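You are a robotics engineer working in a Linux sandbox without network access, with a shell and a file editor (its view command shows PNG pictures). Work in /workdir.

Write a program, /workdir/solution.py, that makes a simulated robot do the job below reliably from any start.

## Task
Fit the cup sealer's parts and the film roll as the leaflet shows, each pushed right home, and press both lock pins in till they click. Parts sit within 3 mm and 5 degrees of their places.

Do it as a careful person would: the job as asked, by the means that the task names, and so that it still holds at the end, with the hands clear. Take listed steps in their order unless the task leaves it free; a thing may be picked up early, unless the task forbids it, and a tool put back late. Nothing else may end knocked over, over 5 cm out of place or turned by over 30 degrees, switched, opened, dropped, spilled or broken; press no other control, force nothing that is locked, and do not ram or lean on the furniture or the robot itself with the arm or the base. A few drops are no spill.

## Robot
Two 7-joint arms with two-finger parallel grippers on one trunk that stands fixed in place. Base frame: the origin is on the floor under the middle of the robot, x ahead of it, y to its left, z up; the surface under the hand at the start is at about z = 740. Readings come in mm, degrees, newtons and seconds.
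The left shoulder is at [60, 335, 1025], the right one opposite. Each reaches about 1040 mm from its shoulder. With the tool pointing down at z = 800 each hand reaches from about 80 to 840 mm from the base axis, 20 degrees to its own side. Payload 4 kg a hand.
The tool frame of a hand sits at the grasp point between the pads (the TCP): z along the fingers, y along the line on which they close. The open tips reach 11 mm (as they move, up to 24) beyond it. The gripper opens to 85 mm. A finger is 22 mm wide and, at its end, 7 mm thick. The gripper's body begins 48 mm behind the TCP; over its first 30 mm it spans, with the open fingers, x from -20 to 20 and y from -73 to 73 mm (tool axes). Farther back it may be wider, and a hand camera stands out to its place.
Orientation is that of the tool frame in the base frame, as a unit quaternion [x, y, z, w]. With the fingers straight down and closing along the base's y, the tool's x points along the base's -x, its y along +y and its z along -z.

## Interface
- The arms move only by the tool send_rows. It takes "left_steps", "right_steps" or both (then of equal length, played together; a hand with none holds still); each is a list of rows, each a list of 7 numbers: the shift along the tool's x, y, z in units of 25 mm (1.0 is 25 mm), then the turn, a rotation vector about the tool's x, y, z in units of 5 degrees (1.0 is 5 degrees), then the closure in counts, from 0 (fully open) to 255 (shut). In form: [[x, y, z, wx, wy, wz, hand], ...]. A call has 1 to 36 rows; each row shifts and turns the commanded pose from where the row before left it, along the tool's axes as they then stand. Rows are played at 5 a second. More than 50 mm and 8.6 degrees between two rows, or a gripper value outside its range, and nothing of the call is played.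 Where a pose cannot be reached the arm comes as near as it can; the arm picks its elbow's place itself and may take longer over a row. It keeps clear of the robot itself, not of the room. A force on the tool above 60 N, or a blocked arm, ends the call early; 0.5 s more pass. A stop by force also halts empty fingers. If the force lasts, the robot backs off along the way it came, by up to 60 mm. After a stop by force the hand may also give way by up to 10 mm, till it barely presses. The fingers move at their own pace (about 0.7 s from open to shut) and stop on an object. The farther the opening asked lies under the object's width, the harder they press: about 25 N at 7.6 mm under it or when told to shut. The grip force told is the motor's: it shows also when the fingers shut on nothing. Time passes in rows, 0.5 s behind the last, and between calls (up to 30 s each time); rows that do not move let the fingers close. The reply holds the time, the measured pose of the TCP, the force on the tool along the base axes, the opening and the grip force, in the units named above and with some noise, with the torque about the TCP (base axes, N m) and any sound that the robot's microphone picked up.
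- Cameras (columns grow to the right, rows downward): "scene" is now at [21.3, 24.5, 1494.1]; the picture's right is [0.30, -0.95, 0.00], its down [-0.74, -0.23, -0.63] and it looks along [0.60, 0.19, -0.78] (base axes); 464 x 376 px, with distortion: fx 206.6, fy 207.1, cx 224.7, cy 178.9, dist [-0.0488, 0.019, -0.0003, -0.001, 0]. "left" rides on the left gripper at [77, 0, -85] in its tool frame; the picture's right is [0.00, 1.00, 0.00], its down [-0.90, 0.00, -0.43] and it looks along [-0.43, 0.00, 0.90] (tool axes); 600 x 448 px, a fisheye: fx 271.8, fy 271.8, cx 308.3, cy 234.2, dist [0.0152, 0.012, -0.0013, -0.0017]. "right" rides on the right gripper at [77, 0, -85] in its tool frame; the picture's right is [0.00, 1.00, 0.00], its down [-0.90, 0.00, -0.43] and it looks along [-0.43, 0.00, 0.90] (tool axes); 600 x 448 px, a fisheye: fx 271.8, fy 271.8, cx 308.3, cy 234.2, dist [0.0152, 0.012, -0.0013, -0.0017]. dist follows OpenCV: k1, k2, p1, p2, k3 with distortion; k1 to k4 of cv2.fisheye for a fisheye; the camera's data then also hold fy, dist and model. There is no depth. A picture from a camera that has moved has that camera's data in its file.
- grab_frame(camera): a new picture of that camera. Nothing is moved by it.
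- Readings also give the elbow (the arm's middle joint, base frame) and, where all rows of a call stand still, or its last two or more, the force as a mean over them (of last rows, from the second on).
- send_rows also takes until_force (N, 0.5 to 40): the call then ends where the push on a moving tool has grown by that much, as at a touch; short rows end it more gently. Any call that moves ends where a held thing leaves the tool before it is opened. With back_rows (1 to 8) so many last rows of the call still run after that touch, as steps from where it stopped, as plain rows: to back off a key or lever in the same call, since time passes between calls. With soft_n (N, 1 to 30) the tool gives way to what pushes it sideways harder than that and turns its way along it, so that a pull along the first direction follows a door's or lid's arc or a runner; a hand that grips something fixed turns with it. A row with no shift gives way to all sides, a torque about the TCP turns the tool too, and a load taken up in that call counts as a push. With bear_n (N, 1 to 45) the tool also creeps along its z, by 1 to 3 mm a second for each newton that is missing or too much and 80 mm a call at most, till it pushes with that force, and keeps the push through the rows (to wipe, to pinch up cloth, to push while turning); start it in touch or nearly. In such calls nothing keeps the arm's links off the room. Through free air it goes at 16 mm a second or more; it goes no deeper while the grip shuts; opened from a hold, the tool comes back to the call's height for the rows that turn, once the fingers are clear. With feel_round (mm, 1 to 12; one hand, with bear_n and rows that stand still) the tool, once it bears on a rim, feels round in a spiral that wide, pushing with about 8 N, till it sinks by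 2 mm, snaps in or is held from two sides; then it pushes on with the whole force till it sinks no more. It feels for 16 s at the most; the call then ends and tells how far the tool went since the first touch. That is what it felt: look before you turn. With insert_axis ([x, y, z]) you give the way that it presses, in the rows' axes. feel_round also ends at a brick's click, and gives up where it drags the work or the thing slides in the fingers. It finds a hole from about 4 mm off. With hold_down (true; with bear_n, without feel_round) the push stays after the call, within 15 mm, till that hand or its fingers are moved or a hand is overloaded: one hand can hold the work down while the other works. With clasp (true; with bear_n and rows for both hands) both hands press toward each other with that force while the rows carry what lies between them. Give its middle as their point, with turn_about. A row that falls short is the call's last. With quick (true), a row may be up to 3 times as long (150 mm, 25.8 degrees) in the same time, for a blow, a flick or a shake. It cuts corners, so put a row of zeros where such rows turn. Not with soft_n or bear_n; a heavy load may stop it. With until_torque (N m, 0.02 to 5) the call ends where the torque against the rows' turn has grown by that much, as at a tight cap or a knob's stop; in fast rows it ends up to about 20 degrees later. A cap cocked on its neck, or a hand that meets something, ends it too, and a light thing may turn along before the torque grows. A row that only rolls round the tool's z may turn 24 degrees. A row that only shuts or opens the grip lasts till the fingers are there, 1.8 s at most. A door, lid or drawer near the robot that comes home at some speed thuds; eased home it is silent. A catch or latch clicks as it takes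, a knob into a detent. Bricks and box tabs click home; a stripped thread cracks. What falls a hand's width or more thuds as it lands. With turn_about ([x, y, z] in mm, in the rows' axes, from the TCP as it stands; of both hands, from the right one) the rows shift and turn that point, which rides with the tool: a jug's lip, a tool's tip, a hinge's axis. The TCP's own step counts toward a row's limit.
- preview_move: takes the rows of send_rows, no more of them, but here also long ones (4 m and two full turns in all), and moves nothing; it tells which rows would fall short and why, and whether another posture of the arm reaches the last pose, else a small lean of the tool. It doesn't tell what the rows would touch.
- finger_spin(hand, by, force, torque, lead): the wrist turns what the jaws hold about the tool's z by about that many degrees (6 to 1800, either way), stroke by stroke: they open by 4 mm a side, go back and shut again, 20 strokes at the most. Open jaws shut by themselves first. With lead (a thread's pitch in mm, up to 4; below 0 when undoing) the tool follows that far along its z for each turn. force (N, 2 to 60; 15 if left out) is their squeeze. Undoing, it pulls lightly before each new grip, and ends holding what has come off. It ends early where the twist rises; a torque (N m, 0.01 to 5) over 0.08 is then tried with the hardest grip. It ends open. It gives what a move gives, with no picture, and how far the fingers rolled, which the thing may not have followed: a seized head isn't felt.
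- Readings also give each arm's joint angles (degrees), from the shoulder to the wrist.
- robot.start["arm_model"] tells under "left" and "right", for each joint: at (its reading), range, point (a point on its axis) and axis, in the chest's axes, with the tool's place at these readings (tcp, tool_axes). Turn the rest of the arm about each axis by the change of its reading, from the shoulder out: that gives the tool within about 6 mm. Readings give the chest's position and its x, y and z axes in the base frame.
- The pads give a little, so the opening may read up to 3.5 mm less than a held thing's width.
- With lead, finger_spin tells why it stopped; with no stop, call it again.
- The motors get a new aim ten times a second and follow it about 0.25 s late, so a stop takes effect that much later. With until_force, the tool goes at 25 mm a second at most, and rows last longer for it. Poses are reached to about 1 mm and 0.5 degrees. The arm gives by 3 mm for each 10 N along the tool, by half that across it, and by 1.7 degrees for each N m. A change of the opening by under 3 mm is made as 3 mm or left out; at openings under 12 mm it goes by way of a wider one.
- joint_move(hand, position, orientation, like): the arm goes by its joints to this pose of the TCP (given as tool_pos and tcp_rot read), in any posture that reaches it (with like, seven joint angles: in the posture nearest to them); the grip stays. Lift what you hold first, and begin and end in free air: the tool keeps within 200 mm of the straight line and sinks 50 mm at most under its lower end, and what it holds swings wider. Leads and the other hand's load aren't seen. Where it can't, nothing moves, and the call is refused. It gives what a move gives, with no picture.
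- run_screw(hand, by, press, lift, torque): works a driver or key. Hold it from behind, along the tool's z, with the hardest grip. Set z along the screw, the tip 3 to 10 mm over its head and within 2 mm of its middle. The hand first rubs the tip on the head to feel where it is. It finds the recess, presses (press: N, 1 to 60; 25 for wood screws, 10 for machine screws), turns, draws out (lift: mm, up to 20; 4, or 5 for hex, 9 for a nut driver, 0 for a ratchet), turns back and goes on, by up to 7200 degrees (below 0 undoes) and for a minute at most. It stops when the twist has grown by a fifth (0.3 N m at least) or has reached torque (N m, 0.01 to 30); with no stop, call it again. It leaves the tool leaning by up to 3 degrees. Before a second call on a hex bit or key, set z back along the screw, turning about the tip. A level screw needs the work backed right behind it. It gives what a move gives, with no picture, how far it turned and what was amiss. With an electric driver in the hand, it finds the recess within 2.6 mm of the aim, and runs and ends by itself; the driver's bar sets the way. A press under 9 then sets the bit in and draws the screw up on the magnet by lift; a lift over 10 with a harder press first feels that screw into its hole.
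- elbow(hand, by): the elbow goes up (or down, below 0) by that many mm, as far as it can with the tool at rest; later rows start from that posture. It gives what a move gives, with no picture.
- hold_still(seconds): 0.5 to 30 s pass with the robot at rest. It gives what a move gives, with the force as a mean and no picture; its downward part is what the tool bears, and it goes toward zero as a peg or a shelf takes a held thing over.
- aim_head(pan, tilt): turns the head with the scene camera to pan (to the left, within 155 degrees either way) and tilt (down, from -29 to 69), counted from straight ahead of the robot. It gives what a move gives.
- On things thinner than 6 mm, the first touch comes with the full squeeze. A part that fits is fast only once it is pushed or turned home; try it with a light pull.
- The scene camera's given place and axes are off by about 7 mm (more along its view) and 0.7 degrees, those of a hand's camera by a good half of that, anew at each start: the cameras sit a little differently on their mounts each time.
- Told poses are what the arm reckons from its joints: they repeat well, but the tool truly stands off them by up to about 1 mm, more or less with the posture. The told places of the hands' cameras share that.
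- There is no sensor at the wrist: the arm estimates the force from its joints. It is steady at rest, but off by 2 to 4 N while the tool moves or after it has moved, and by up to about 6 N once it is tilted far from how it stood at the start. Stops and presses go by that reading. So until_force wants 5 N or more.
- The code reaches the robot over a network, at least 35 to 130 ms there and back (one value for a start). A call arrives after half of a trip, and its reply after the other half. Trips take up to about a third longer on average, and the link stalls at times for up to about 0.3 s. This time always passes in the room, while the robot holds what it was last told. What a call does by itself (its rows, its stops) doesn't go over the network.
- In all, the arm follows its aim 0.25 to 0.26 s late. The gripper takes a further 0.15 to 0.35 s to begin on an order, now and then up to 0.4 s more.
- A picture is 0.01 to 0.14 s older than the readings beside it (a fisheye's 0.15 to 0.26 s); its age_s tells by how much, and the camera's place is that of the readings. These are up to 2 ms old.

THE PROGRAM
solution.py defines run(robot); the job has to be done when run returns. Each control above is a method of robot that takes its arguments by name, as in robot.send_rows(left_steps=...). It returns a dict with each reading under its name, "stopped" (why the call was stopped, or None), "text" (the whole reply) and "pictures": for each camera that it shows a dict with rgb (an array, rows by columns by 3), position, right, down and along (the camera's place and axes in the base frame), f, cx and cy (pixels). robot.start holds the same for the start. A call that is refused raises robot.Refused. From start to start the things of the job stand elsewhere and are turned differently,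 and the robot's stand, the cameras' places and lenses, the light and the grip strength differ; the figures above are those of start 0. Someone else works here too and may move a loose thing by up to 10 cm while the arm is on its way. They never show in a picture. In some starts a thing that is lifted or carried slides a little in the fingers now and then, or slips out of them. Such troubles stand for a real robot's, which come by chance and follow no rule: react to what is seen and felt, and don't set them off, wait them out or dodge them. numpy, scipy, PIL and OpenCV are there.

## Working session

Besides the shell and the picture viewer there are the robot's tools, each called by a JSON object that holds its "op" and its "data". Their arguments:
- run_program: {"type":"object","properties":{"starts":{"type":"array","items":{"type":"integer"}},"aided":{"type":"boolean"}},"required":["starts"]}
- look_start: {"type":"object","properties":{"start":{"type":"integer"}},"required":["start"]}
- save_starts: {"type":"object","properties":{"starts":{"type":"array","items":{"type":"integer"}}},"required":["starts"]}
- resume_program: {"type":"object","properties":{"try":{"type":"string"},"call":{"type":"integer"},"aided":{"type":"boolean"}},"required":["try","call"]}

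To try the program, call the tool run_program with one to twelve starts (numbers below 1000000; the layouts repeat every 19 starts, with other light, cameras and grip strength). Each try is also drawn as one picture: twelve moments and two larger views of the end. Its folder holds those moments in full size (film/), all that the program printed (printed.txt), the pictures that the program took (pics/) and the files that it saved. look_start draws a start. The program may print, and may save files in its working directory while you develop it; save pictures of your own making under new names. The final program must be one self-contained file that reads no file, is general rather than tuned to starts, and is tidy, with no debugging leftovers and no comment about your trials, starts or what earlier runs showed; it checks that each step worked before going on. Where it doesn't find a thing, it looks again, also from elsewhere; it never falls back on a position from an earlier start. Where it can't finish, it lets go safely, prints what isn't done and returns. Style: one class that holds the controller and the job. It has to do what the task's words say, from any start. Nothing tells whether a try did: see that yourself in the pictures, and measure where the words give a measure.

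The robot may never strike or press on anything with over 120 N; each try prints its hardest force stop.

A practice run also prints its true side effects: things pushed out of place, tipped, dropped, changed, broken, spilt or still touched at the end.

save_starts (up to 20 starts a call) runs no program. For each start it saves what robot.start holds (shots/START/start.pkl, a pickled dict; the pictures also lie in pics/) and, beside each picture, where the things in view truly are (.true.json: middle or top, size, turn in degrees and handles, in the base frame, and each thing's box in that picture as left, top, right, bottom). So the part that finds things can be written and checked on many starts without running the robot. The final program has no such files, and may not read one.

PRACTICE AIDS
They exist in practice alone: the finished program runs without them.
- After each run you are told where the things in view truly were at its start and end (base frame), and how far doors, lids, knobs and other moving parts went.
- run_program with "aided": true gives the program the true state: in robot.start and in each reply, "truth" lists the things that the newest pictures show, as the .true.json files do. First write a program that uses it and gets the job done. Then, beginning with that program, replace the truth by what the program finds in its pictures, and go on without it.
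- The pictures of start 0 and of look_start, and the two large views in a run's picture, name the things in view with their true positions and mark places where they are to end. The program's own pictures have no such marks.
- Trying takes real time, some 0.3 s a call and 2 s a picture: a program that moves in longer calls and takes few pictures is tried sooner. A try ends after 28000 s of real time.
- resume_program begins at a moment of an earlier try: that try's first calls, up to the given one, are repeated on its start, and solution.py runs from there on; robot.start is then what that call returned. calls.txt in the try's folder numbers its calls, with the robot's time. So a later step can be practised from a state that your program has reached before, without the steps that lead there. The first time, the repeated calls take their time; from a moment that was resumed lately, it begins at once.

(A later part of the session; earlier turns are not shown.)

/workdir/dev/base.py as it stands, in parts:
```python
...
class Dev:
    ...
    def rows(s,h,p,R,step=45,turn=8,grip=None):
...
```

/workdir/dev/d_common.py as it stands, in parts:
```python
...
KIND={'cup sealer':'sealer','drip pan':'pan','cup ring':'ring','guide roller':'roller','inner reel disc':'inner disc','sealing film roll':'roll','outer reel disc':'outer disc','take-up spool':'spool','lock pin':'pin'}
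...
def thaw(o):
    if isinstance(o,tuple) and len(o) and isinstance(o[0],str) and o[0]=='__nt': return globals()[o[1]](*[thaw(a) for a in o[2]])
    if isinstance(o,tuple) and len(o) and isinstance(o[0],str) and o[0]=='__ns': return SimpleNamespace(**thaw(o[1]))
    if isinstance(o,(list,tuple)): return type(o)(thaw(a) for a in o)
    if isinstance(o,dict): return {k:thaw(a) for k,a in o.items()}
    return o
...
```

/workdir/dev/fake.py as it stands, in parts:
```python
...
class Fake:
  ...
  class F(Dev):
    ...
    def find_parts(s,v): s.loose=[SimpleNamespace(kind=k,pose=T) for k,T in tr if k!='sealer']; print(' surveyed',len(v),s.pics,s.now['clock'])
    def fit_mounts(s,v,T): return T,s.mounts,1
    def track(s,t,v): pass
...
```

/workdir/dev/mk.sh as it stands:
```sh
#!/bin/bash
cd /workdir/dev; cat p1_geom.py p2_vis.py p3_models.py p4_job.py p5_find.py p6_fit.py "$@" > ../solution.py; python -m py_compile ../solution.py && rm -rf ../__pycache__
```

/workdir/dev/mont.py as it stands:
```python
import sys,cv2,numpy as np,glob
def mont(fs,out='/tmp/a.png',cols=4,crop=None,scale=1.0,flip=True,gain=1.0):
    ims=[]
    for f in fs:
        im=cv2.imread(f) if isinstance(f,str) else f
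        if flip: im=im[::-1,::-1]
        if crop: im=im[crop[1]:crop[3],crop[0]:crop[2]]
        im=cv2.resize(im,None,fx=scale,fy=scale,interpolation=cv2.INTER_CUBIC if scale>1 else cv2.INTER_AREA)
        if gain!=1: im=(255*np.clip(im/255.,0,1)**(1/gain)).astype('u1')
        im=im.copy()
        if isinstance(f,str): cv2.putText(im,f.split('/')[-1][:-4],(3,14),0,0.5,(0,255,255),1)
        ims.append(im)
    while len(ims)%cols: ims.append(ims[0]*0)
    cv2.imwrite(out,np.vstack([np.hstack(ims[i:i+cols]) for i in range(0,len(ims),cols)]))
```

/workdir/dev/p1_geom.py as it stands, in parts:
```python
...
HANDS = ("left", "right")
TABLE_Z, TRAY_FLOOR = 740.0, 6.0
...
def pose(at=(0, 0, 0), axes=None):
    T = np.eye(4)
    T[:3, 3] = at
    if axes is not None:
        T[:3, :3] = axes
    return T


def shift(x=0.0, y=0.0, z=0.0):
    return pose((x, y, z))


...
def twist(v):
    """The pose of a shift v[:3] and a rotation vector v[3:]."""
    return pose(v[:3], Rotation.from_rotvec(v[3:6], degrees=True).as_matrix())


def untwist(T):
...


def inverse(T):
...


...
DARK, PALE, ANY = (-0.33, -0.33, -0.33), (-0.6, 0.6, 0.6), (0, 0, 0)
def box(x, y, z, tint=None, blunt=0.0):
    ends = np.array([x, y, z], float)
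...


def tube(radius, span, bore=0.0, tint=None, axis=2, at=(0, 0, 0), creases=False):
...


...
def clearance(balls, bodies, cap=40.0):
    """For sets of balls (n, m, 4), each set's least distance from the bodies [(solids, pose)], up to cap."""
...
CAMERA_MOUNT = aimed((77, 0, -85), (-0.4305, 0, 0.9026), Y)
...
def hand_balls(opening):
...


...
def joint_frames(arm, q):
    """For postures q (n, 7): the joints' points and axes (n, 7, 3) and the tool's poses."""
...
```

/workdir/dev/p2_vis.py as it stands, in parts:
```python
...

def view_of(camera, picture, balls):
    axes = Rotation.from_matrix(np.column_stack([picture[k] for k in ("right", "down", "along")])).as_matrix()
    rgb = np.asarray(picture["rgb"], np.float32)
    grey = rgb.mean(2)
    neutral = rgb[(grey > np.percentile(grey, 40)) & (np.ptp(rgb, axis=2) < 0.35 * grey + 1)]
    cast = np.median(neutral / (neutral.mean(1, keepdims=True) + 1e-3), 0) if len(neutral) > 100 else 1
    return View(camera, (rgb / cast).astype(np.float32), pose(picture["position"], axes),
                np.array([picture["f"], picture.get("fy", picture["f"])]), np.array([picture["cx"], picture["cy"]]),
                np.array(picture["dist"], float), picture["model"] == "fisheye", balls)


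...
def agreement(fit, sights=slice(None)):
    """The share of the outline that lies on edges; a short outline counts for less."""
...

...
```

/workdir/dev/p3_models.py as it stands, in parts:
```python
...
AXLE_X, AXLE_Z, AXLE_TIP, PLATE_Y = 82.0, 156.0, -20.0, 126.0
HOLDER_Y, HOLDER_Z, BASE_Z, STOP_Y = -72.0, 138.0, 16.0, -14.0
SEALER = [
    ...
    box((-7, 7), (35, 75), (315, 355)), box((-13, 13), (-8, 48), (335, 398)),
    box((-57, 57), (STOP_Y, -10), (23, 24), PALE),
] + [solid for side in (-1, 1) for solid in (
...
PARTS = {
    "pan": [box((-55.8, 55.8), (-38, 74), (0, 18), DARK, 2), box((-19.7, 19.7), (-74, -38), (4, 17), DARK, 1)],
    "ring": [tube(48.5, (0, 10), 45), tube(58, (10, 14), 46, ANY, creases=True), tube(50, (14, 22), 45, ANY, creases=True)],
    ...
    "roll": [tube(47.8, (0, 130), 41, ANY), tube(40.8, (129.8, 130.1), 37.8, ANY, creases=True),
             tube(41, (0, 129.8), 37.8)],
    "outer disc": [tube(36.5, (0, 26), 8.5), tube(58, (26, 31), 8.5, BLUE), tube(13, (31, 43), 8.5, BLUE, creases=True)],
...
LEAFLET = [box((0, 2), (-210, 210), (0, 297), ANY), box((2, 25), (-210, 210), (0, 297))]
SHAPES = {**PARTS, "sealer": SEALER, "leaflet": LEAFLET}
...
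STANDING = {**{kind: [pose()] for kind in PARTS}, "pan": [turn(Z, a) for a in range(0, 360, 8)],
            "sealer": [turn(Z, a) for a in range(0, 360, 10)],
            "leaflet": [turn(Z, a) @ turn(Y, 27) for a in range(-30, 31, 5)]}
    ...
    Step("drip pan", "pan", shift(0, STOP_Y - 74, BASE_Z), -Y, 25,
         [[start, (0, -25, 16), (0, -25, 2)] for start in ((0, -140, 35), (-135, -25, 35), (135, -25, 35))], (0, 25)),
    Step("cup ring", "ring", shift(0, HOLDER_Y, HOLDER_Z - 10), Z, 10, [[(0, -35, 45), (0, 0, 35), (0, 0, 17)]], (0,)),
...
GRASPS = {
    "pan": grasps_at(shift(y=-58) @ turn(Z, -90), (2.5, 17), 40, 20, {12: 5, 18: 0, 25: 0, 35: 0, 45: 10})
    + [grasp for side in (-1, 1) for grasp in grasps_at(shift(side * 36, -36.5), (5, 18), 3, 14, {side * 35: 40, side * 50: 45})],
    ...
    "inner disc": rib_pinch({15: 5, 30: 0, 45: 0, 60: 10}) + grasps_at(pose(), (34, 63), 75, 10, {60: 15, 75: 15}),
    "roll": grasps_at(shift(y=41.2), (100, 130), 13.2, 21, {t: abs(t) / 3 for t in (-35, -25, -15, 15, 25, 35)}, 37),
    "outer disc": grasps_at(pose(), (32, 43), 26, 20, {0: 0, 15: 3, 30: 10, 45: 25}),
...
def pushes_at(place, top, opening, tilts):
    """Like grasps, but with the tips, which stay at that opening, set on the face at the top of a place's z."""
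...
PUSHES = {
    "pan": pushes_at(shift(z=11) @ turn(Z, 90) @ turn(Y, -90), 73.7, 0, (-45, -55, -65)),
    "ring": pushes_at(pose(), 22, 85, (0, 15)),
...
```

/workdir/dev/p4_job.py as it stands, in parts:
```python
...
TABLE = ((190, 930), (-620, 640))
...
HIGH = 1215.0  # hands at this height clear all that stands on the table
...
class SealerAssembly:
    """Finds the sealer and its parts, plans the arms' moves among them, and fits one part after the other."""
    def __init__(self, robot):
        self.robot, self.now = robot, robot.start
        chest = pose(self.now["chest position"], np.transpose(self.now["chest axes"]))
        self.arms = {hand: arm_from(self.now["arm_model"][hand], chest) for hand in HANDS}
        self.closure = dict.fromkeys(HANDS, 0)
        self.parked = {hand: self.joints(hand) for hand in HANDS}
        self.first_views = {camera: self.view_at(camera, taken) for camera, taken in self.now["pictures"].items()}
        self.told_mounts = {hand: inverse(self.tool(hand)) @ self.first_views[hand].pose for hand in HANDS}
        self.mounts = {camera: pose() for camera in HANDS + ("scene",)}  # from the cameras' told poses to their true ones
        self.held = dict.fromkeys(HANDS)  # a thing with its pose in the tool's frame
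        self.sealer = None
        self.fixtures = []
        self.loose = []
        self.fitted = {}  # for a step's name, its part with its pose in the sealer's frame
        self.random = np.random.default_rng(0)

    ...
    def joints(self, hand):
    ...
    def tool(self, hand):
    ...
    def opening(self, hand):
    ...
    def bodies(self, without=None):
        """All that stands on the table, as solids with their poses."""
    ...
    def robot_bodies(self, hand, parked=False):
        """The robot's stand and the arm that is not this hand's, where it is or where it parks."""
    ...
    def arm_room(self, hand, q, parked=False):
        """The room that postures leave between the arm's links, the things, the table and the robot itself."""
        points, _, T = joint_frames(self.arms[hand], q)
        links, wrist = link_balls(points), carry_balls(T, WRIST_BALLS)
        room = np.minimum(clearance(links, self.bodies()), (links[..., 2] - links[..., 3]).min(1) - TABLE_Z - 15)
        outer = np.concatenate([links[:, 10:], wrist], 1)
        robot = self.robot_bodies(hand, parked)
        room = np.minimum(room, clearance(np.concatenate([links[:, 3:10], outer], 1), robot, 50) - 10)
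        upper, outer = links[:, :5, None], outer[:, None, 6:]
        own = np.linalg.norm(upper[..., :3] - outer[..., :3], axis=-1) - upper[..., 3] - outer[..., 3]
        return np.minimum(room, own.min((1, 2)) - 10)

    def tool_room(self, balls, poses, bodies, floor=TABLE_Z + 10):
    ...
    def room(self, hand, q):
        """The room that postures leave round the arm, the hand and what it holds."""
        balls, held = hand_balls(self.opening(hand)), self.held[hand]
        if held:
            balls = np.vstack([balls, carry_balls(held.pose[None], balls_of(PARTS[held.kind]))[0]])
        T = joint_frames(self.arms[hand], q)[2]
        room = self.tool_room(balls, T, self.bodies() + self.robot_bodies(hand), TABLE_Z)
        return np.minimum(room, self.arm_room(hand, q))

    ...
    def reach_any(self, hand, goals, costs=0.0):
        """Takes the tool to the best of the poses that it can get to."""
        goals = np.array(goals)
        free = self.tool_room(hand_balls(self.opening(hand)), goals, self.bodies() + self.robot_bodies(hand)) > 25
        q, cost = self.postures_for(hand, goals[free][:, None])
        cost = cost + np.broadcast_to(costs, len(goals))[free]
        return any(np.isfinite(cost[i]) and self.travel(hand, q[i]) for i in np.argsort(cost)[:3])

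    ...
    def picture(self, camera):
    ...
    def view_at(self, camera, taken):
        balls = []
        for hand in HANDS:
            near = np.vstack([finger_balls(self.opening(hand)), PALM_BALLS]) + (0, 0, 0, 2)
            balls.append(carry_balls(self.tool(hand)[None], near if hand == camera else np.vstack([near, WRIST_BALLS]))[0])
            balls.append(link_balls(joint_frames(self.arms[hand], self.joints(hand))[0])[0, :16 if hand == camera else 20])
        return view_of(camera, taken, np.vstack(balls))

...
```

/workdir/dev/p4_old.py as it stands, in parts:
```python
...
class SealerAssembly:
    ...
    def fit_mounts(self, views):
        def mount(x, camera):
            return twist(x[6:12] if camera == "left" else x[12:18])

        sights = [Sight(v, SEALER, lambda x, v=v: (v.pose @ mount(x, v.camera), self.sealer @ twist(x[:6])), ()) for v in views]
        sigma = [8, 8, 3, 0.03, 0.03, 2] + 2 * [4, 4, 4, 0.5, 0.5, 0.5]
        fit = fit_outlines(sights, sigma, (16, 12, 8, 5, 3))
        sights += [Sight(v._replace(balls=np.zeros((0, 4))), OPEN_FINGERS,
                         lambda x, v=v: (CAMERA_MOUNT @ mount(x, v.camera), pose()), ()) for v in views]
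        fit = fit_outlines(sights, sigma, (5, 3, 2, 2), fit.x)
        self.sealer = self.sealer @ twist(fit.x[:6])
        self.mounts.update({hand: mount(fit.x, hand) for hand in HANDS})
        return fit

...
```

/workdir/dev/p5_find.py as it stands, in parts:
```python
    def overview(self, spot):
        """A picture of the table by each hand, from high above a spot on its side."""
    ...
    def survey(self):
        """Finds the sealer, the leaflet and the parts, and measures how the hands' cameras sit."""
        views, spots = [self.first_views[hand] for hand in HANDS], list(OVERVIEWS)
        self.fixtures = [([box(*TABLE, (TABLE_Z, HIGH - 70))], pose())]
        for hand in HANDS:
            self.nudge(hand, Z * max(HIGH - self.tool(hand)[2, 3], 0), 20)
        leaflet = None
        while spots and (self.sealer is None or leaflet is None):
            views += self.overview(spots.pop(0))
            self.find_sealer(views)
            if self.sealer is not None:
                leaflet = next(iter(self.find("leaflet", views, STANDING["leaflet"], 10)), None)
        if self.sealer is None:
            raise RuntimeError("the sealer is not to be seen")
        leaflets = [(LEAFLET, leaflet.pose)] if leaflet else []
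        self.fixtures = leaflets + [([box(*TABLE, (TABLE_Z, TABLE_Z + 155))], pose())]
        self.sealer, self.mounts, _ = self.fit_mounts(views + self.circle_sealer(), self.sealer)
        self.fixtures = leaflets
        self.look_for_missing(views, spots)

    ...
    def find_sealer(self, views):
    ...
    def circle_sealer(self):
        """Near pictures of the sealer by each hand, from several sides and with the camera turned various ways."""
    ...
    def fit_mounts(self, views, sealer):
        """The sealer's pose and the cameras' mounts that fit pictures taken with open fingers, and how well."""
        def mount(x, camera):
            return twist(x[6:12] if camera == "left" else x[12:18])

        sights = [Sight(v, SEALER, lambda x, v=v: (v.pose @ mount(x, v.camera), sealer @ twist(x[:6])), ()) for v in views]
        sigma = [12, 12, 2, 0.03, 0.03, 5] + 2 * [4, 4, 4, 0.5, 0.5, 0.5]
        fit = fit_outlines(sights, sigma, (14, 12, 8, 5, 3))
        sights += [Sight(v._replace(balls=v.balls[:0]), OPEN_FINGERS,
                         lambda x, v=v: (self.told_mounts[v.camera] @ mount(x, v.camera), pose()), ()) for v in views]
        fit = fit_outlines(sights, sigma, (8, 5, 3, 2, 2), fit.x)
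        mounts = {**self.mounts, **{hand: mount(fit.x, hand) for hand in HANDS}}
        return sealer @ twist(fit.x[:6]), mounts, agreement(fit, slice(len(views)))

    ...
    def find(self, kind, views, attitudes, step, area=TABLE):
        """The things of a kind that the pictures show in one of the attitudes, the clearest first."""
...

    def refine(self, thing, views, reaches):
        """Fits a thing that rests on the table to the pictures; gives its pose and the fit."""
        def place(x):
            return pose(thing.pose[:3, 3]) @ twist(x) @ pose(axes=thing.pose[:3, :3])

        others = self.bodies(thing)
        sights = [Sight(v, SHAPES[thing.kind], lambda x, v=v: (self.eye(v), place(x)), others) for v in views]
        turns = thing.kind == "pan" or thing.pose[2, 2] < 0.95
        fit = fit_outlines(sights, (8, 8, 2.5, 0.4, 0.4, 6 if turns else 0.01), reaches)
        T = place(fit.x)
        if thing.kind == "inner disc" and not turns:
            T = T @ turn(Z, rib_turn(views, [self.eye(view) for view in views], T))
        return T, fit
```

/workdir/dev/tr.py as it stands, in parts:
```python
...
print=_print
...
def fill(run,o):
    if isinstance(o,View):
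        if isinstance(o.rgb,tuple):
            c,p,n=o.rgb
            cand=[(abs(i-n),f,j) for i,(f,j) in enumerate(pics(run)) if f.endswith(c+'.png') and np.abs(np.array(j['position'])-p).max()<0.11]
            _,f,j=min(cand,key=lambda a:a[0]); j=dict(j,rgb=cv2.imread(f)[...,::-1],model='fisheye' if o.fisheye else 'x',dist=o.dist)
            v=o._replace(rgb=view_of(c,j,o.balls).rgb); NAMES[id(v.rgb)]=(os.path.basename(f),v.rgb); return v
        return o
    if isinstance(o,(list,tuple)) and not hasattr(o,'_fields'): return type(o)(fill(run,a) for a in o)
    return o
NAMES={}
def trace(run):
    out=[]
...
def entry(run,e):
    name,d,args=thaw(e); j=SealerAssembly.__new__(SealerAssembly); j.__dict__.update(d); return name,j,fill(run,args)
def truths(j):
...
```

View /tmp/a.png

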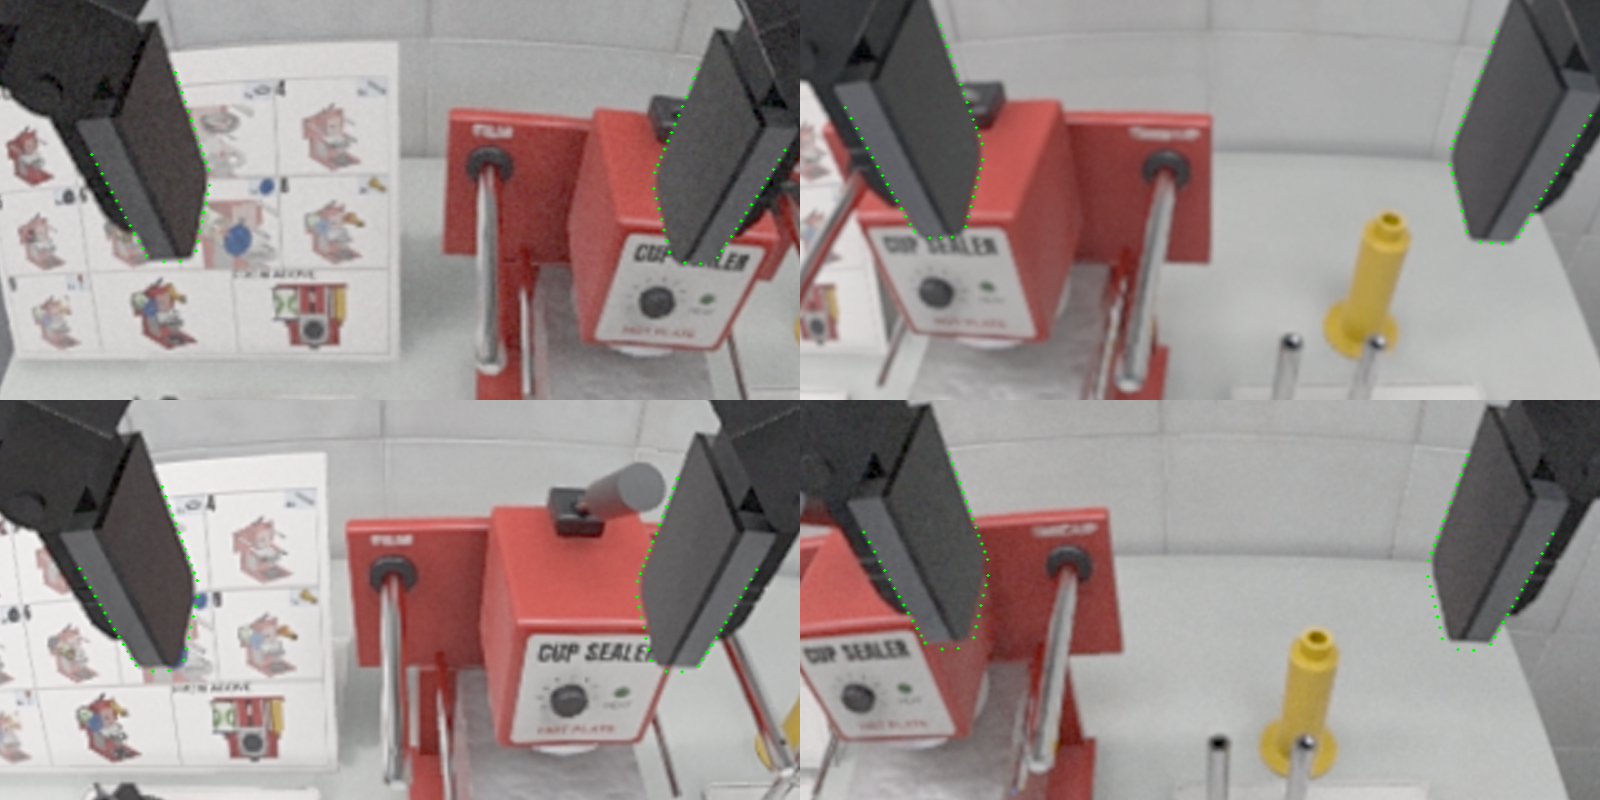

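```bash
cat > /tmp/t.py <<'EOF'
exec(open('/workdir/dev/tr.py').read())
np.set_printoptions(precision=2,suppress=True,linewidth=170)
for run in ('010_start1','010_start2','010_start5'):
    T=trace(run); rows={h:[] for h in HANDS}
    for i,e in enumerate(T):
        if e[0] not in('track','track_held'): continue
        name,d,args=thaw(e); j=SealerAssembly.__new__(SealerAssembly); j.__dict__.update(d)
        v=args[1][-1] if name=='track' else args[1]; h=v.camera
        C=j.tool(h)@CAMERA_MOUNT; F=joint_frames(j.arms[h],j.joints(h))[2][0]
        rows[h].append((i,v.pose[:3,3]-C[:3,3],untwist(inverse(C)@v.pose),F[:3,3]-j.tool(h)[:3,3],j.tool(h)[:3,3],j.tool(h)[:3,2],j.tool(h)[:3,0]))
    for h in HANDS:
        for r in rows[h][::4][:6]: print(run[-1],h[0],r[0],'base',r[1],'rot',r[2][3:],'FK-told',r[3],'at',r[4].round(),'x',r[6])
EOF
export OMP_NUM_THREADS=1 OPENBLAS_NUM_THREADS=1; python /tmp/t.py
```

```text
1 l 12 base [-0.16  0.83  0.31] rot [ 0.03  0.03 -0.08] FK-told [ 0.66 -0.67 -0.31] at [ 286. -242.  873.] x [ 0.95 -0.    0.31]
1 l 16 base [-0.59  1.34  0.39] rot [ 0.07 -0.03 -0.13] FK-told [-0.84 -0.55  0.16] at [ 294. -125.  822.] x [ 0.95 -0.06  0.3 ]
1 r 24 base [ 0.47  0.36 -0.03] rot [ 0.03  0.04 -0.1 ] FK-told [ 0.22  0.37 -0.01] at [ 391. -388.  886.] x [-0.18 -0.98 -0.01]
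1 r 28 base [-0.17 -0.13  0.3 ] rot [-0.02  0.1  -0.03] FK-told [ 0.24 -0.9   0.44] at [350.  49. 953.] x [ 0.9   0.44 -0.01]
1 r 37 base [ 0.47  0.11 -0.05] rot [-0.01  0.01 -0.08] FK-told [0.52 0.13 0.35] at [ 511. -220.  931.] x [0.94 0.   0.34]
1 r 42 base [ 0.67 -0.05  0.33] rot [ 0.01 -0.01  0.05] FK-told [ 0.62 -0.26  0.02] at [317.  92. 901.] x [-0.35 -0.14 -0.93]
1 r 52 base [ 0.58  0.06 -0.09] rot [ 0.07  0.06 -0.01] FK-told [0.41 0.35 0.35] at [ 510. -279.  984.] x [ 0.59 -0.49  0.64]
2 l 62 base [1.17 0.31 0.36] rot [0.04 0.01 0.09] FK-told [0.2  0.49 0.51] at [566. 501. 917.] x [ 0.61 -0.35  0.71]
2 l 66 base [1.6  0.9  0.37] rot [-0.04 -0.06 -0.04] FK-told [0.34 0.39 0.44] at [ 417.  207. 1022.] x [-0.71  0.   -0.7 ]
2 l 80 base [1.27 0.7  0.29] rot [0.09 0.04 0.02] FK-told [0.33 0.5  0.59] at [528. 401. 888.] x [ 0.77 -0.28  0.57]
2 l 86 base [1.34 0.6  0.65] rot [-0.02 -0.04 -0.02] FK-told [-0.12  0.38  0.23] at [364. 169. 967.] x [-0.69  0.36 -0.63]
2 r 12 base [-0.11  0.01 -0.08] rot [-0.02  0.05 -0.05] FK-told [0.24 0.17 0.18] at [ 385. -143.  874.] x [ 0.9  -0.    0.43]
2 r 16 base [0.16 0.07 0.03] rot [0.05 0.05 0.06] FK-told [ 0.11  0.03 -0.1 ] at [404. -47. 821.] x [ 0.91 -0.01  0.41]
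2 r 25 base [ 0.22  0.25 -0.12] rot [ 0.07 -0.03 -0.03] FK-told [ 0.46 -0.2   0.15] at [ 470. -239.  830.] x [-0.5  -0.87  0.  ]
2 r 30 base [ 0.2  -0.17 -0.16] rot [0.11 0.04 0.09] FK-told [ 0.74 -0.22 -0.1 ] at [463.  76. 943.] x [ 0.26 -0.97 -0.  ]
2 r 38 base [0.62 0.03 0.31] rot [ 0.15 -0.08 -0.05] FK-told [0.13 0.46 0.08] at [ 611. -126.  899.] x [-0.43 -0.75 -0.5 ]
2 r 49 base [ 0.15 -0.38 -0.17] rot [0.01 0.08 0.1 ] FK-told [-0.2   0.41  0.2 ] at [ 615. -181.  985.] x [ 0.47 -0.81  0.35]
5 l 12 base [-0.83 -1.3   0.38] rot [ 0.14 -0.12  0.1 ] FK-told [ 0.15  0.36 -0.2 ] at [ 284. -194.  877.] x [ 0.91 -0.    0.42]
5 l 16 base [-0.5  -1.23  0.31] rot [ 0.02 -0.02  0.08] FK-told [-0.42  0.05 -0.03] at [305. -88. 821.] x [0.9  0.03 0.43]
5 l 24 base [-0.86 -0.91  0.64] rot [ 0.11 -0.05  0.08] FK-told [-0.2   0.06 -0.03] at [302.  45. 790.] x [0.92 0.03 0.39]
5 l 31 base [-0.87 -0.91  0.42] rot [0.05 0.02 0.05] FK-told [ 0.35  0.63 -0.04] at [ 381. -280.  888.] x [0.77 0.64 0.  ]
```

```bash
cd /workdir/dev; python - <<'EOF'
p=open('tr.py').read()
p=p.replace("v=o._replace(rgb=view_of(c,j,o.balls).rgb);","v=rigid(o._replace(rgb=view_of(c,j,o.balls).rgb));")
p=p.replace("NAMES={}\n","""NAMES={}; ALPHA=[0.0]
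def rigid(v):
    if v.camera=='scene': return v
    b=v.balls[np.abs(v.balls[:,3]-19)<1e-6]; b=b[:3] if v.camera=='left' else b[-3:]
    R=v.pose[:3,:3]@CAMERA_MOUNT[:3,:3].T; at=b[:,:3].mean(0)+R@(CAMERA_MOUNT[:3,3]+(0,0,66)); assert np.linalg.norm(at-v.pose[:3,3])<4,(at,v.pose)
    return v._replace(pose=pose(at+ALPHA[0]*(v.pose[:3,3]-at),v.pose[:3,:3]))
""")
open('tr.py','w').write(p)
EOF
cat > /tmp/t.py <<'EOF'
exec(open('/workdir/dev/tr.py').read())
np.set_printoptions(precision=1,suppress=True,linewidth=170)
for run in sys.argv[1:]:
  T=trace(run); k=[i for i,e in enumerate(T) if e[0]=='fit_mounts'][-1]
  for al in (0,.5,1):
    ALPHA[0]=al
    n,j,(views,S)=entry(run,T[k]); views=views[:4]+views[-6:]
    j.told_mounts={h:CAMERA_MOUNT for h in HANDS}
    S,mounts,a=j.fit_mounts(views,S); f=FITS[-1]; s=f'{run[4:]} {al} {a:.3f} {f.hits[len(views):].sum()} S {S[:3,3]} L{f.x[6:9]} R{f.x[12:15]}'
    for i,e in enumerate(T[:85]):
        if e[0]!='track' or T[i+1][0]=='track' or run[-1]=='9' and i>27: continue
        n,j2,(thing,vs)=entry(run,e); j2.mounts=mounts
        thing=min([t for t in j2.loose if t.kind==thing.kind],key=lambda t:np.linalg.norm(t.pose-thing.pose))
        t=min([t for t in truths(j2) if KIND.get(t['name'])==thing.kind],key=lambda t:np.linalg.norm(t['centre']-thing.pose[:3,3]))
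        thing.pose[2,3]=746; P,f=j2.refine(thing,vs,(8,5,3,2)); s+=f' {thing.kind[:4]}{vs[0].camera[0]}{(P[:3,3]-(*t["centre"][:2],t["foot_top_z"][0]))}'
    print(s.replace('  ',' '))
EOF
export OMP_NUM_THREADS=1 OPENBLAS_NUM_THREADS=1; (python /tmp/t.py 010_start1 010_start5 010_start3 > /tmp/o1 &  python /tmp/t.py 010_start2 010_start11 010_start9 >/tmp/o2; wait); cat /tmp/o1 /tmp/o2
```

```text
start1 0 0.740 482 S [476.7 -1.9 740.5] L[ 4.7 1.9 -0.2] R[ 1.2 -0.6 7.2] panl[-0.7 0.6 2. ] ringr[ 0.6 -1.  0.8] rollr[0.4 0.5 1. ] rollr[-0.1 0.5 0.1]
start1 0.5 0.738 484 S [477.  -1.6 740.4] L[4.7 1.8 0.1] R[ 1.1 -0.6 7.1] panl[-0.5 1.3 1.9] ringr[ 0.6 -0.9 0.8] rollr[0.6 0.5 1.2] rollr[0.2 0.4 0.3]
start1 1 0.727 482 S [477.2 -1.4 740.3] L[4.8 1.8 0.2] R[ 1.1 -0.5 7.1] panl[-0.4 1.9 1.9] ringr[ 0.7 -0.9 0.7] rollr[0.9 0.4 1.3] rollr[0.5 0.2 0.4]
start5 0 0.784 457 S [478.1 53.5 740.5] L[ 0.8 2.5 -0.8] R[ 0.3 -1.5 0.9] panl[0.1 0. 1.4] ringl[0.2 0.1 0.2]
start5 0.5 0.789 428 S [477.7 53.3 741.3] L[ 0.7 2.7 -1.3] R[ 0.3 -1.  0.1] panl[-0.5 -0.4 2. ] ringl[-0.2 -0.5 0.8]
start5 1 0.782 280 S [477.2 53. 742.2] L[ 0.7 3.1 -2. ] R[ 0.4 -0.6 -0.9] panl[-1.1 -0.9 2.9] ringl[-0.6 -1.1 1.7]
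start3 0 0.752 420 S [533.4 66.6 740. ] L[ 1.  1.8 -4.4] R[ 0.5 -0.7 -4. ] panl[1.2 0.1 0.2]
start3 0.5 0.742 417 S [532.8 66.3 740.3] L[ 0.9 1.9 -4.6] R[ 0.6 -0.6 -4.2] panl[ 1.1 -0.5 0.7]
start3 1 0.734 369 S [532.2 66. 740.9] L[ 0.8 2.4 -5.4] R[ 0.5 -0.7 -4.4] panl[ 0.5 -1.1 1.7]
start2 0 0.758 398 S [581.  88.7 739.8] L[-2.5 1.9 -8.2] R[ 2.3 2.9 -7.2] panr[-0.2 0.  1.8] ringr[-0.3 0.2 0.3] rollr[-0.  0.5 -1.9] rollr[0.9 0.4 0.9] innel[-0.6 0.3 0.8] rolll[-0.9 -0.  0.8]
start2 0.5 0.749 397 S [581.5 88.7 740. ] L[-2.4 1.9 -8.1] R[ 2.2 2.9 -7.1] panr[-0.1 -0.2 1.7] ringr[-0.2 0.1 0.1] rollr[ 0.2 0.5 -1.8] rollr[0.9 0.1 0.8] innel[0.3 0.3 1. ] rolll[-0.1 0.2 0.8]
start2 1 0.725 396 S [581.9 88.7 740.1] L[-2.3 1.9 -8.1] R[ 2.1 3. -7.1] panr[-0. -0.5 1.6] ringr[-0.2 0. -0. ] rollr[ 0.3 0.4 -1.7] rollr[ 1. -0.1 0.5] innel[1.2 0.3 1.1] rolll[0.6 0.4 0.9]
start11 0 0.665 468 S [473.5 101. 739.5] L[-0.9 -2.5 2.3] R[-4.1 0.9 -4.1] panr[-0.9 -1.3 1.2]
start11 0.5 0.656 465 S [473. 101.1 739.7] L[-1. -2.5 2.3] R[-4.  1. -4.3] panr[-1. -1.1 1.4]
start11 1 0.638 464 S [472.6 101.2 739.7] L[-1.3 -2.4 2.3] R[-4.1 1.1 -4.4] panr[-1. -0.8 1.6]Traceback (most recent call last):
  File "/tmp/t.py", line 11, in <module>
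    if e[0]!='track' or T[i+1][0]=='track' or run[-1]=='9' and i>27: continue
                        ~^^^^^
IndexError: list index out of range
```

```bash
cd /workdir/dev
cat > /tmp/c.py <<'EOF'
exec(open('/workdir/dev/tr.py').read())
M={}
for run in ['010_start%d'%s for s in (1,2,3,5,6,9,11)]:
    T=trace(run); k=[i for i,e in enumerate(T) if e[0]=='fit_mounts'][-1]
    n,j,(views,S)=entry(run,T[k]); views=views[:4]+views[-6:]; j.told_mounts={h:CAMERA_MOUNT for h in HANDS}
    M[run]=j.fit_mounts(views,S)[:2]
pickle.dump(M,open('/tmp/M.pkl','wb'))
EOF
export OMP_NUM_THREADS=1 OPENBLAS_NUM_THREADS=1; python /tmp/c.py
cat > /tmp/t.py <<'EOF'
exec(open('/workdir/dev/tr.py').read())
M=pickle.load(open('/tmp/M.pkl','rb')); cases=[]
for run in M:
    T=trace(run)
    for i,e in enumerate(T[:25]):
        if e[0]!='track' or T[i+1][0]=='track' or (run[-1]=='6' and i<15): continue
        n,j,(thing,vs)=entry(run,e); j.mounts=M[run][1]
        if thing.kind!='pan': continue
        thing=min([t for t in j.loose if t.kind==thing.kind],key=lambda t:np.linalg.norm(t.pose-thing.pose))
        t=[t for t in truths(j) if KIND.get(t['name'])==thing.kind][0]; cases.append((j,thing,vs,t))
for w,b,top,hb in ((55.8,2,17,1),(56,1,17,1),(56,.5,17,.5),(56,.5,18,.5),(56,0,18,0),(56,1,18,1)):
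    SHAPES['pan']=[box((-w,w),(-38,74),(0,18),DARK,b),box((-19.9,19.9),(-74,-38),(4,top),DARK,hb)]; E=[];A=[]
    for j,thing,vs,t in cases:
        P,f=j.refine(thing,vs,(8,5,3,2)); E.append(P[:3,3]-(*t["centre"][:2],t["foot_top_z"][0])); A.append(agreement(f))
    print(w,b,top,np.array(E)[:,0],np.array(E)[:,2],np.round(np.mean(A),3))
EOF
python /tmp/t.py
```

```text
55.8 2 17 [-0.7 -0.2  1.6  0.   1.4  0.4 -1. ] [ 2.   1.8  0.1  1.4 -0.2 -0.   1.1] 0.775
56 1 17 [-0.5  0.1  2.6  0.3  1.3  0.3 -0.8] [ 0.8  0.4 -0.4  0.1 -0.3 -0.6 -0.1] 0.779
56 0.5 17 [-0.5  0.1  3.3  0.3  2.1  0.4 -0.8] [ 0.4  0.  -0.6 -0.4 -0.7 -0.9 -0.5] 0.762
56 0.5 18 [-0.5  0.   3.   0.2  1.9  0.5 -0.8] [ 0.4  0.1 -0.4 -0.2 -0.6 -1.2 -0.4] 0.717
56 0 18 [-0.5  0.1  3.7  0.2  2.6  0.5 -0.8] [ 0.  -0.3 -0.7 -0.6 -0.9 -1.5 -0.8] 0.703
56 1 18 [-0.6 -0.   2.3  0.2  1.2  0.4 -0.8] [ 0.8  0.5 -0.2  0.2 -0.3 -0.8 -0. ] 0.748
```

```bash
cd /workdir/dev; cp p6_fit.py p6_old.py; python - <<'EOF'
def sub(f,a,b,n=1):
    p=open(f).read(); assert p.count(a)>=1,(f,a); open(f,'w').write(p.replace(a,b) if n==0 else p.replace(a,b,n))
# camera pose from the tool
sub('p2_vis.py','''def view_of(camera, picture, balls):
    axes = Rotation.from_matrix(np.column_stack([picture[k] for k in ("right", "down", "along")])).as_matrix()
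''','''def view_of(camera, picture, balls, tcp=None):
    """A hand's camera is placed from that hand's TCP, so that both share the arm's errors."""
    axes = Rotation.from_matrix(np.column_stack([picture[k] for k in ("right", "down", "along")])).as_matrix()
    at = picture["position"] if tcp is None else tcp - axes @ inverse(CAMERA_MOUNT)[:3, 3]
''')
sub('p2_vis.py','pose(picture["position"], axes),','pose(at, axes),')
sub('p4_job.py','''        self.told_mounts = {hand: inverse(self.tool(hand)) @ self.first_views[hand].pose for hand in HANDS}
''','')
sub('p4_job.py','return view_of(camera, taken, np.vstack(balls))','return view_of(camera, taken, np.vstack(balls), self.tool(camera)[:3, 3] if camera in HANDS else None)')
sub('p5_find.py','self.told_mounts[v.camera] @','CAMERA_MOUNT @')
# models
sub('p3_models.py','box((-55.8, 55.8), (-38, 74), (0, 18), DARK, 2), box((-19.7, 19.7), (-74, -38), (4, 17), DARK, 1)','box((-56, 56), (-38, 74), (0, 18), DARK, 1.2), box((-19.9, 19.9), (-74, -38), (4, 17), DARK, 1)')
sub('p3_models.py','''tube(41, (0, 129.8), 37.8)],''','''tube(41, (0, 129.8), 37.8, ANY, creases=True)],''')
sub('p3_models.py','''[[start, (0, -25, 16), (0, -25, 2)] for start in ((0, -140, 35), (-135, -25, 35), (135, -25, 35))], (0, 25)),''','''[[start, (0, -25, 16), (0, -25, 1)] for start in ((0, -140, 35), (-135, -25, 35), (135, -25, 35))], (0, 25, 50)),''')
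sub('p3_models.py','HOLDER_Y, HOLDER_Z, BASE_Z, STOP_Y = -72.0, 138.0, 16.0, -14.0','HOLDER_Y, HOLDER_Z, BASE_Z, RAIL_Z, STOP_Y = -72.0, 138.0, 16.0, 24.0, -14.0')
sub('p3_models.py','(23, 24)','(RAIL_Z - 1, RAIL_Z)',0)
sub('p3_models.py','{12: 5, 18: 0, 25: 0, 35: 0, 45: 10}','{-10: 15, 0: 10, 12: 5, 18: 0, 25: 0, 35: 0, 45: 10}')
sub('p3_models.py','(100, 130), 13.2, 21,','(100, 130), 13.2, 28,')
sub('p3_models.py','73.7, 0, (-45, -55, -65))','74, 0, (-50, -60, -70))')
sub('p3_models.py','pushes_at(shift(z=11) @','pushes_at(shift(z=13) @')
# survey
sub('p5_find.py','''        self.fixtures = [([box(*TABLE, (TABLE_Z, HIGH - 70))], pose())]
''','''        self.unseen = [([box(*TABLE, (TABLE_Z, HIGH - 70))], pose())]
''')
sub('p5_find.py','''        leaflet = None
        while spots and (self.sealer is None or leaflet is None):
            views += self.overview(spots.pop(0))
            self.find_sealer(views)
            if self.sealer is not None:
                leaflet = next(iter(self.find("leaflet", views, STANDING["leaflet"], 10)), None)
        if self.sealer is None:
            raise RuntimeError("the sealer is not to be seen")
        leaflets = [(LEAFLET, leaflet.pose)] if leaflet else []
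        self.fixtures = leaflets + [([box(*TABLE, (TABLE_Z, TABLE_Z + 155))], pose())]
        self.sealer, self.mounts, _ = self.fit_mounts(views + self.circle_sealer(), self.sealer)
        self.fixtures = leaflets
''','''        while spots and not self.fixtures:
            views += self.overview(spots.pop(0))
            if self.sealer is None:
                self.find_sealer(views)
            if self.sealer is not None:
                self.fixtures = [(LEAFLET, found.pose) for found in self.find("leaflet", views, STANDING["leaflet"], 10)[:1]]
        if self.sealer is None:
            raise RuntimeError("the sealer is not to be seen")
        self.unseen = [([box(*TABLE, (TABLE_Z, TABLE_Z + 155))], pose())]
        self.sealer, self.mounts, _ = self.fit_mounts(views + self.circle_sealer(), self.sealer)
        self.unseen = []
''')
sub('p4_job.py','''        self.fixtures = []
''','''        self.unseen = []  # the space in which things may stand that are not found yet
        self.fixtures = []
''')
sub('p4_job.py','''        room = np.minimum(clearance(links, self.bodies()), (links''','''        room = np.minimum(clearance(links, self.bodies() + self.unseen), (links''')
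sub('p4_job.py','self.bodies() + self.robot_bodies(hand), TABLE_Z)','self.bodies() + self.unseen + self.robot_bodies(hand), TABLE_Z)')
sub('p4_job.py','''        free = self.tool_room(hand_balls(self.opening(hand)), goals, self.bodies() + self.robot_bodies(hand)) > 25
''','''        bodies = self.bodies() + self.unseen + self.robot_bodies(hand)
        free = self.tool_room(hand_balls(self.opening(hand)), goals, bodies) > 25
''')
sub('p5_find.py','''    def refine(self, thing, views, reaches):
        """Fits a thing that rests on the table to the pictures; gives its pose and the fit."""
        def place(x):
            return pose(thing.pose[:3, 3]) @ twist(x) @ pose(axes=thing.pose[:3, :3])
''','''    def refine(self, thing, views, reaches, drop=0.0, height_sigma=2.5, tilt_sigma=0.4):
        """Fits a thing that rests on the table, lowered by drop, to the pictures; gives its pose and the fit."""
        def place(x):
            return pose(thing.pose[:3, 3] - drop * Z) @ twist(x) @ pose(axes=thing.pose[:3, :3])
''')
sub('p5_find.py','(8, 8, 2.5, 0.4, 0.4, 6 if turns else 0.01)','(8, 8, height_sigma, tilt_sigma, tilt_sigma, 6 if turns else 0.01)')
sub('tr.py',"view_of(c,j,o.balls).rgb","view_of(c,j,o.balls).rgb")
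sub('tr.py',"j.__dict__.update(d); return name","j.unseen=[]; j.__dict__.update(d); return name")
EOF
grep -h -A8 '"cup ring"' /workdir/shots/12/pics/000_right.true.json | head -12; python - <<'EOF'
import json
for s in range(19):
    seen={}
    for c in ['scene','left','right']:
        for t in json.load(open(f'/workdir/shots/{s}/pics/000_{c}.true.json'))['things']: seen[(t['name'],tuple(t['centre']))]=t
    print(s,[(t['name'][:8],t['tilt'],t['foot_top_z'][0]) for t in seen.values() if t['tilt'] or t['foot_top_z'][0]!=746 and t['name']!='cup sealer'])
EOF
```

```text
{"time_s": 0.0, "things": [{"name": "cup sealer", "centre": [468.0, 69.0, 938.0], "size": [300.0, 280.0, 397.0], "yaw": -90.0, "tilt": 0, "foot_top_z": [740.0, 1137.0], "box": [351, 145, 535, 369]}, {"name": "drip pan", "centre": [358.0, -187.0, 755.0], "size": [112.0, 148.0, 18.0], "yaw": -90.0, "tilt": 0, "foot_top_z": [746.0, 764.0], "box": [266, 122, 327, 198]}, {"name": "cup ring", "centre": [394.0, -325.0, 758.0], "size": [116.0, 116.0, 22.0], "yaw": -7.0, "tilt": 2, "foot_top_z": [745.0, 772.0], "box": [200, 149, 259, 208]}, {"name": "guide roller", "centre": [526.0, -164.0, 813.0], "size": [18.0, 17.0, 135.0], "yaw": -90.0, "tilt": 0, "foot_top_z": [746.0, 881.0], "box": [303, 233, 315, 274]}, {"name": "guide roller", "centre": [526.0, -229.0, 813.0], "size": [18.0, 17.0, 135.0], "yaw": -90.0, "tilt": 0, "foot_top_z": [746.0, 881.0], "box": [267, 233, 283, 274]}, {"name": "inner reel disc", "centre": [485.0, 429.0, 783.0], "size": [116.0, 116.0, 75.0], "yaw": -92.0, "tilt": 0, "foot_top_z": [746.0, 821.0], "box": [514, 217, 555, 246]}, {"name": "sealing film roll", "centre": [396.0, 312.0, 811.0], "size": [96.0, 96.0, 130.0], "yaw": -92.0, "tilt": 0, "foot_top_z": [746.0, 876.0], "box": [490, 165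, 560, 229]}, {"name": "outer reel disc", "centre": [335.0, 444.0, 767.0], "size": [116.0, 116.0, 43.0], "yaw": -91.0, "tilt": 0, "foot_top_z": [746.0, 789.0], "box": [535, 144, 572, 194]}, {"name": "take-up spool", "centre": [531.0, -319.0, 822.0], "size": [80.0, 80.0, 153.0], "yaw": -90.0, "tilt": 0, "foot_top_z": [746.0, 899.0], "box": [211, 222, 257, 284]}, {"name": "lock pin", "centre": [319.0, 349.0, 768.0], "size": [16.0, 16.0, 45.0], "yaw": 113.0, "tilt": 0, "foot_top_z": [746.0, 791.0], "box": [524, 156, 539, 166]}, {"name": "lock pin", "centre": [293.0, 129.0, 762.0], "size": [16.0, 16.0, 45.0], "yaw": 112.0, "tilt": 0, "foot_top_z": [740.0, 785.0], "box": [448, 132, 464, 142]}]}
0 [('take-up ', 0, 740.0), ('lock pin', 0, 740.0)]
1 [('take-up ', 0, 740.0), ('lock pin', 90, 743.0), ('right se', 0, 740.0)]
2 [('lock pin', 0, 740.0), ('left sea', 0, 740.0)]
3 [('lock pin', 0, 740.0), ('lock pin', 0, 740.0)]
4 [('take-up ', 0, 740.0), ('lock pin', 0, 740.0), ('lock pin', 0, 740.0)]
5 [('take-up ', 0, 740.0), ('lock pin', 0, 740.0), ('lock pin', 0, 740.0)]
6 [('take-up ', 0, 740.0), ('right se', 0, 740.0)]
7 [('take-up ', 0, 740.0), ('lock pin', 0, 740.0), ('lock pin', 0, 740.0), ('right se', 0, 740.0), ('left sea', 0, 740.0)]
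8 [('lock pin', 0, 740.0), ('right se', 0, 740.0)]
9 [('lock pin', 0, 740.0), ('right se', 0, 740.0)]
10 [('right se', 0, 740.0), ('left sea', 0, 740.0)]
11 [('take-up ', 0, 740.0), ('lock pin', 0, 740.0)]
12 [('cup ring', 2, 745.0), ('lock pin', 0, 740.0)]
13 [('lock pin', 0, 740.0), ('right se', 0, 740.0)]
14 [('take-up ', 0, 740.0), ('lock pin', 0, 740.0), ('lock pin', 0, 740.0), ('left sea', 0, 740.0)]
15 [('take-up ', 0, 740.0), ('lock pin', 0, 740.0), ('left sea', 0, 740.0)]
16 [('take-up ', 0, 740.0), ('lock pin', 0, 740.0), ('lock pin', 0, 740.0), ('right se', 0, 740.0)]
17 [('lock pin', 0, 740.0)]
18 [('take-up ', 0, 740.0), ('lock pin', 0, 740.0)]
```

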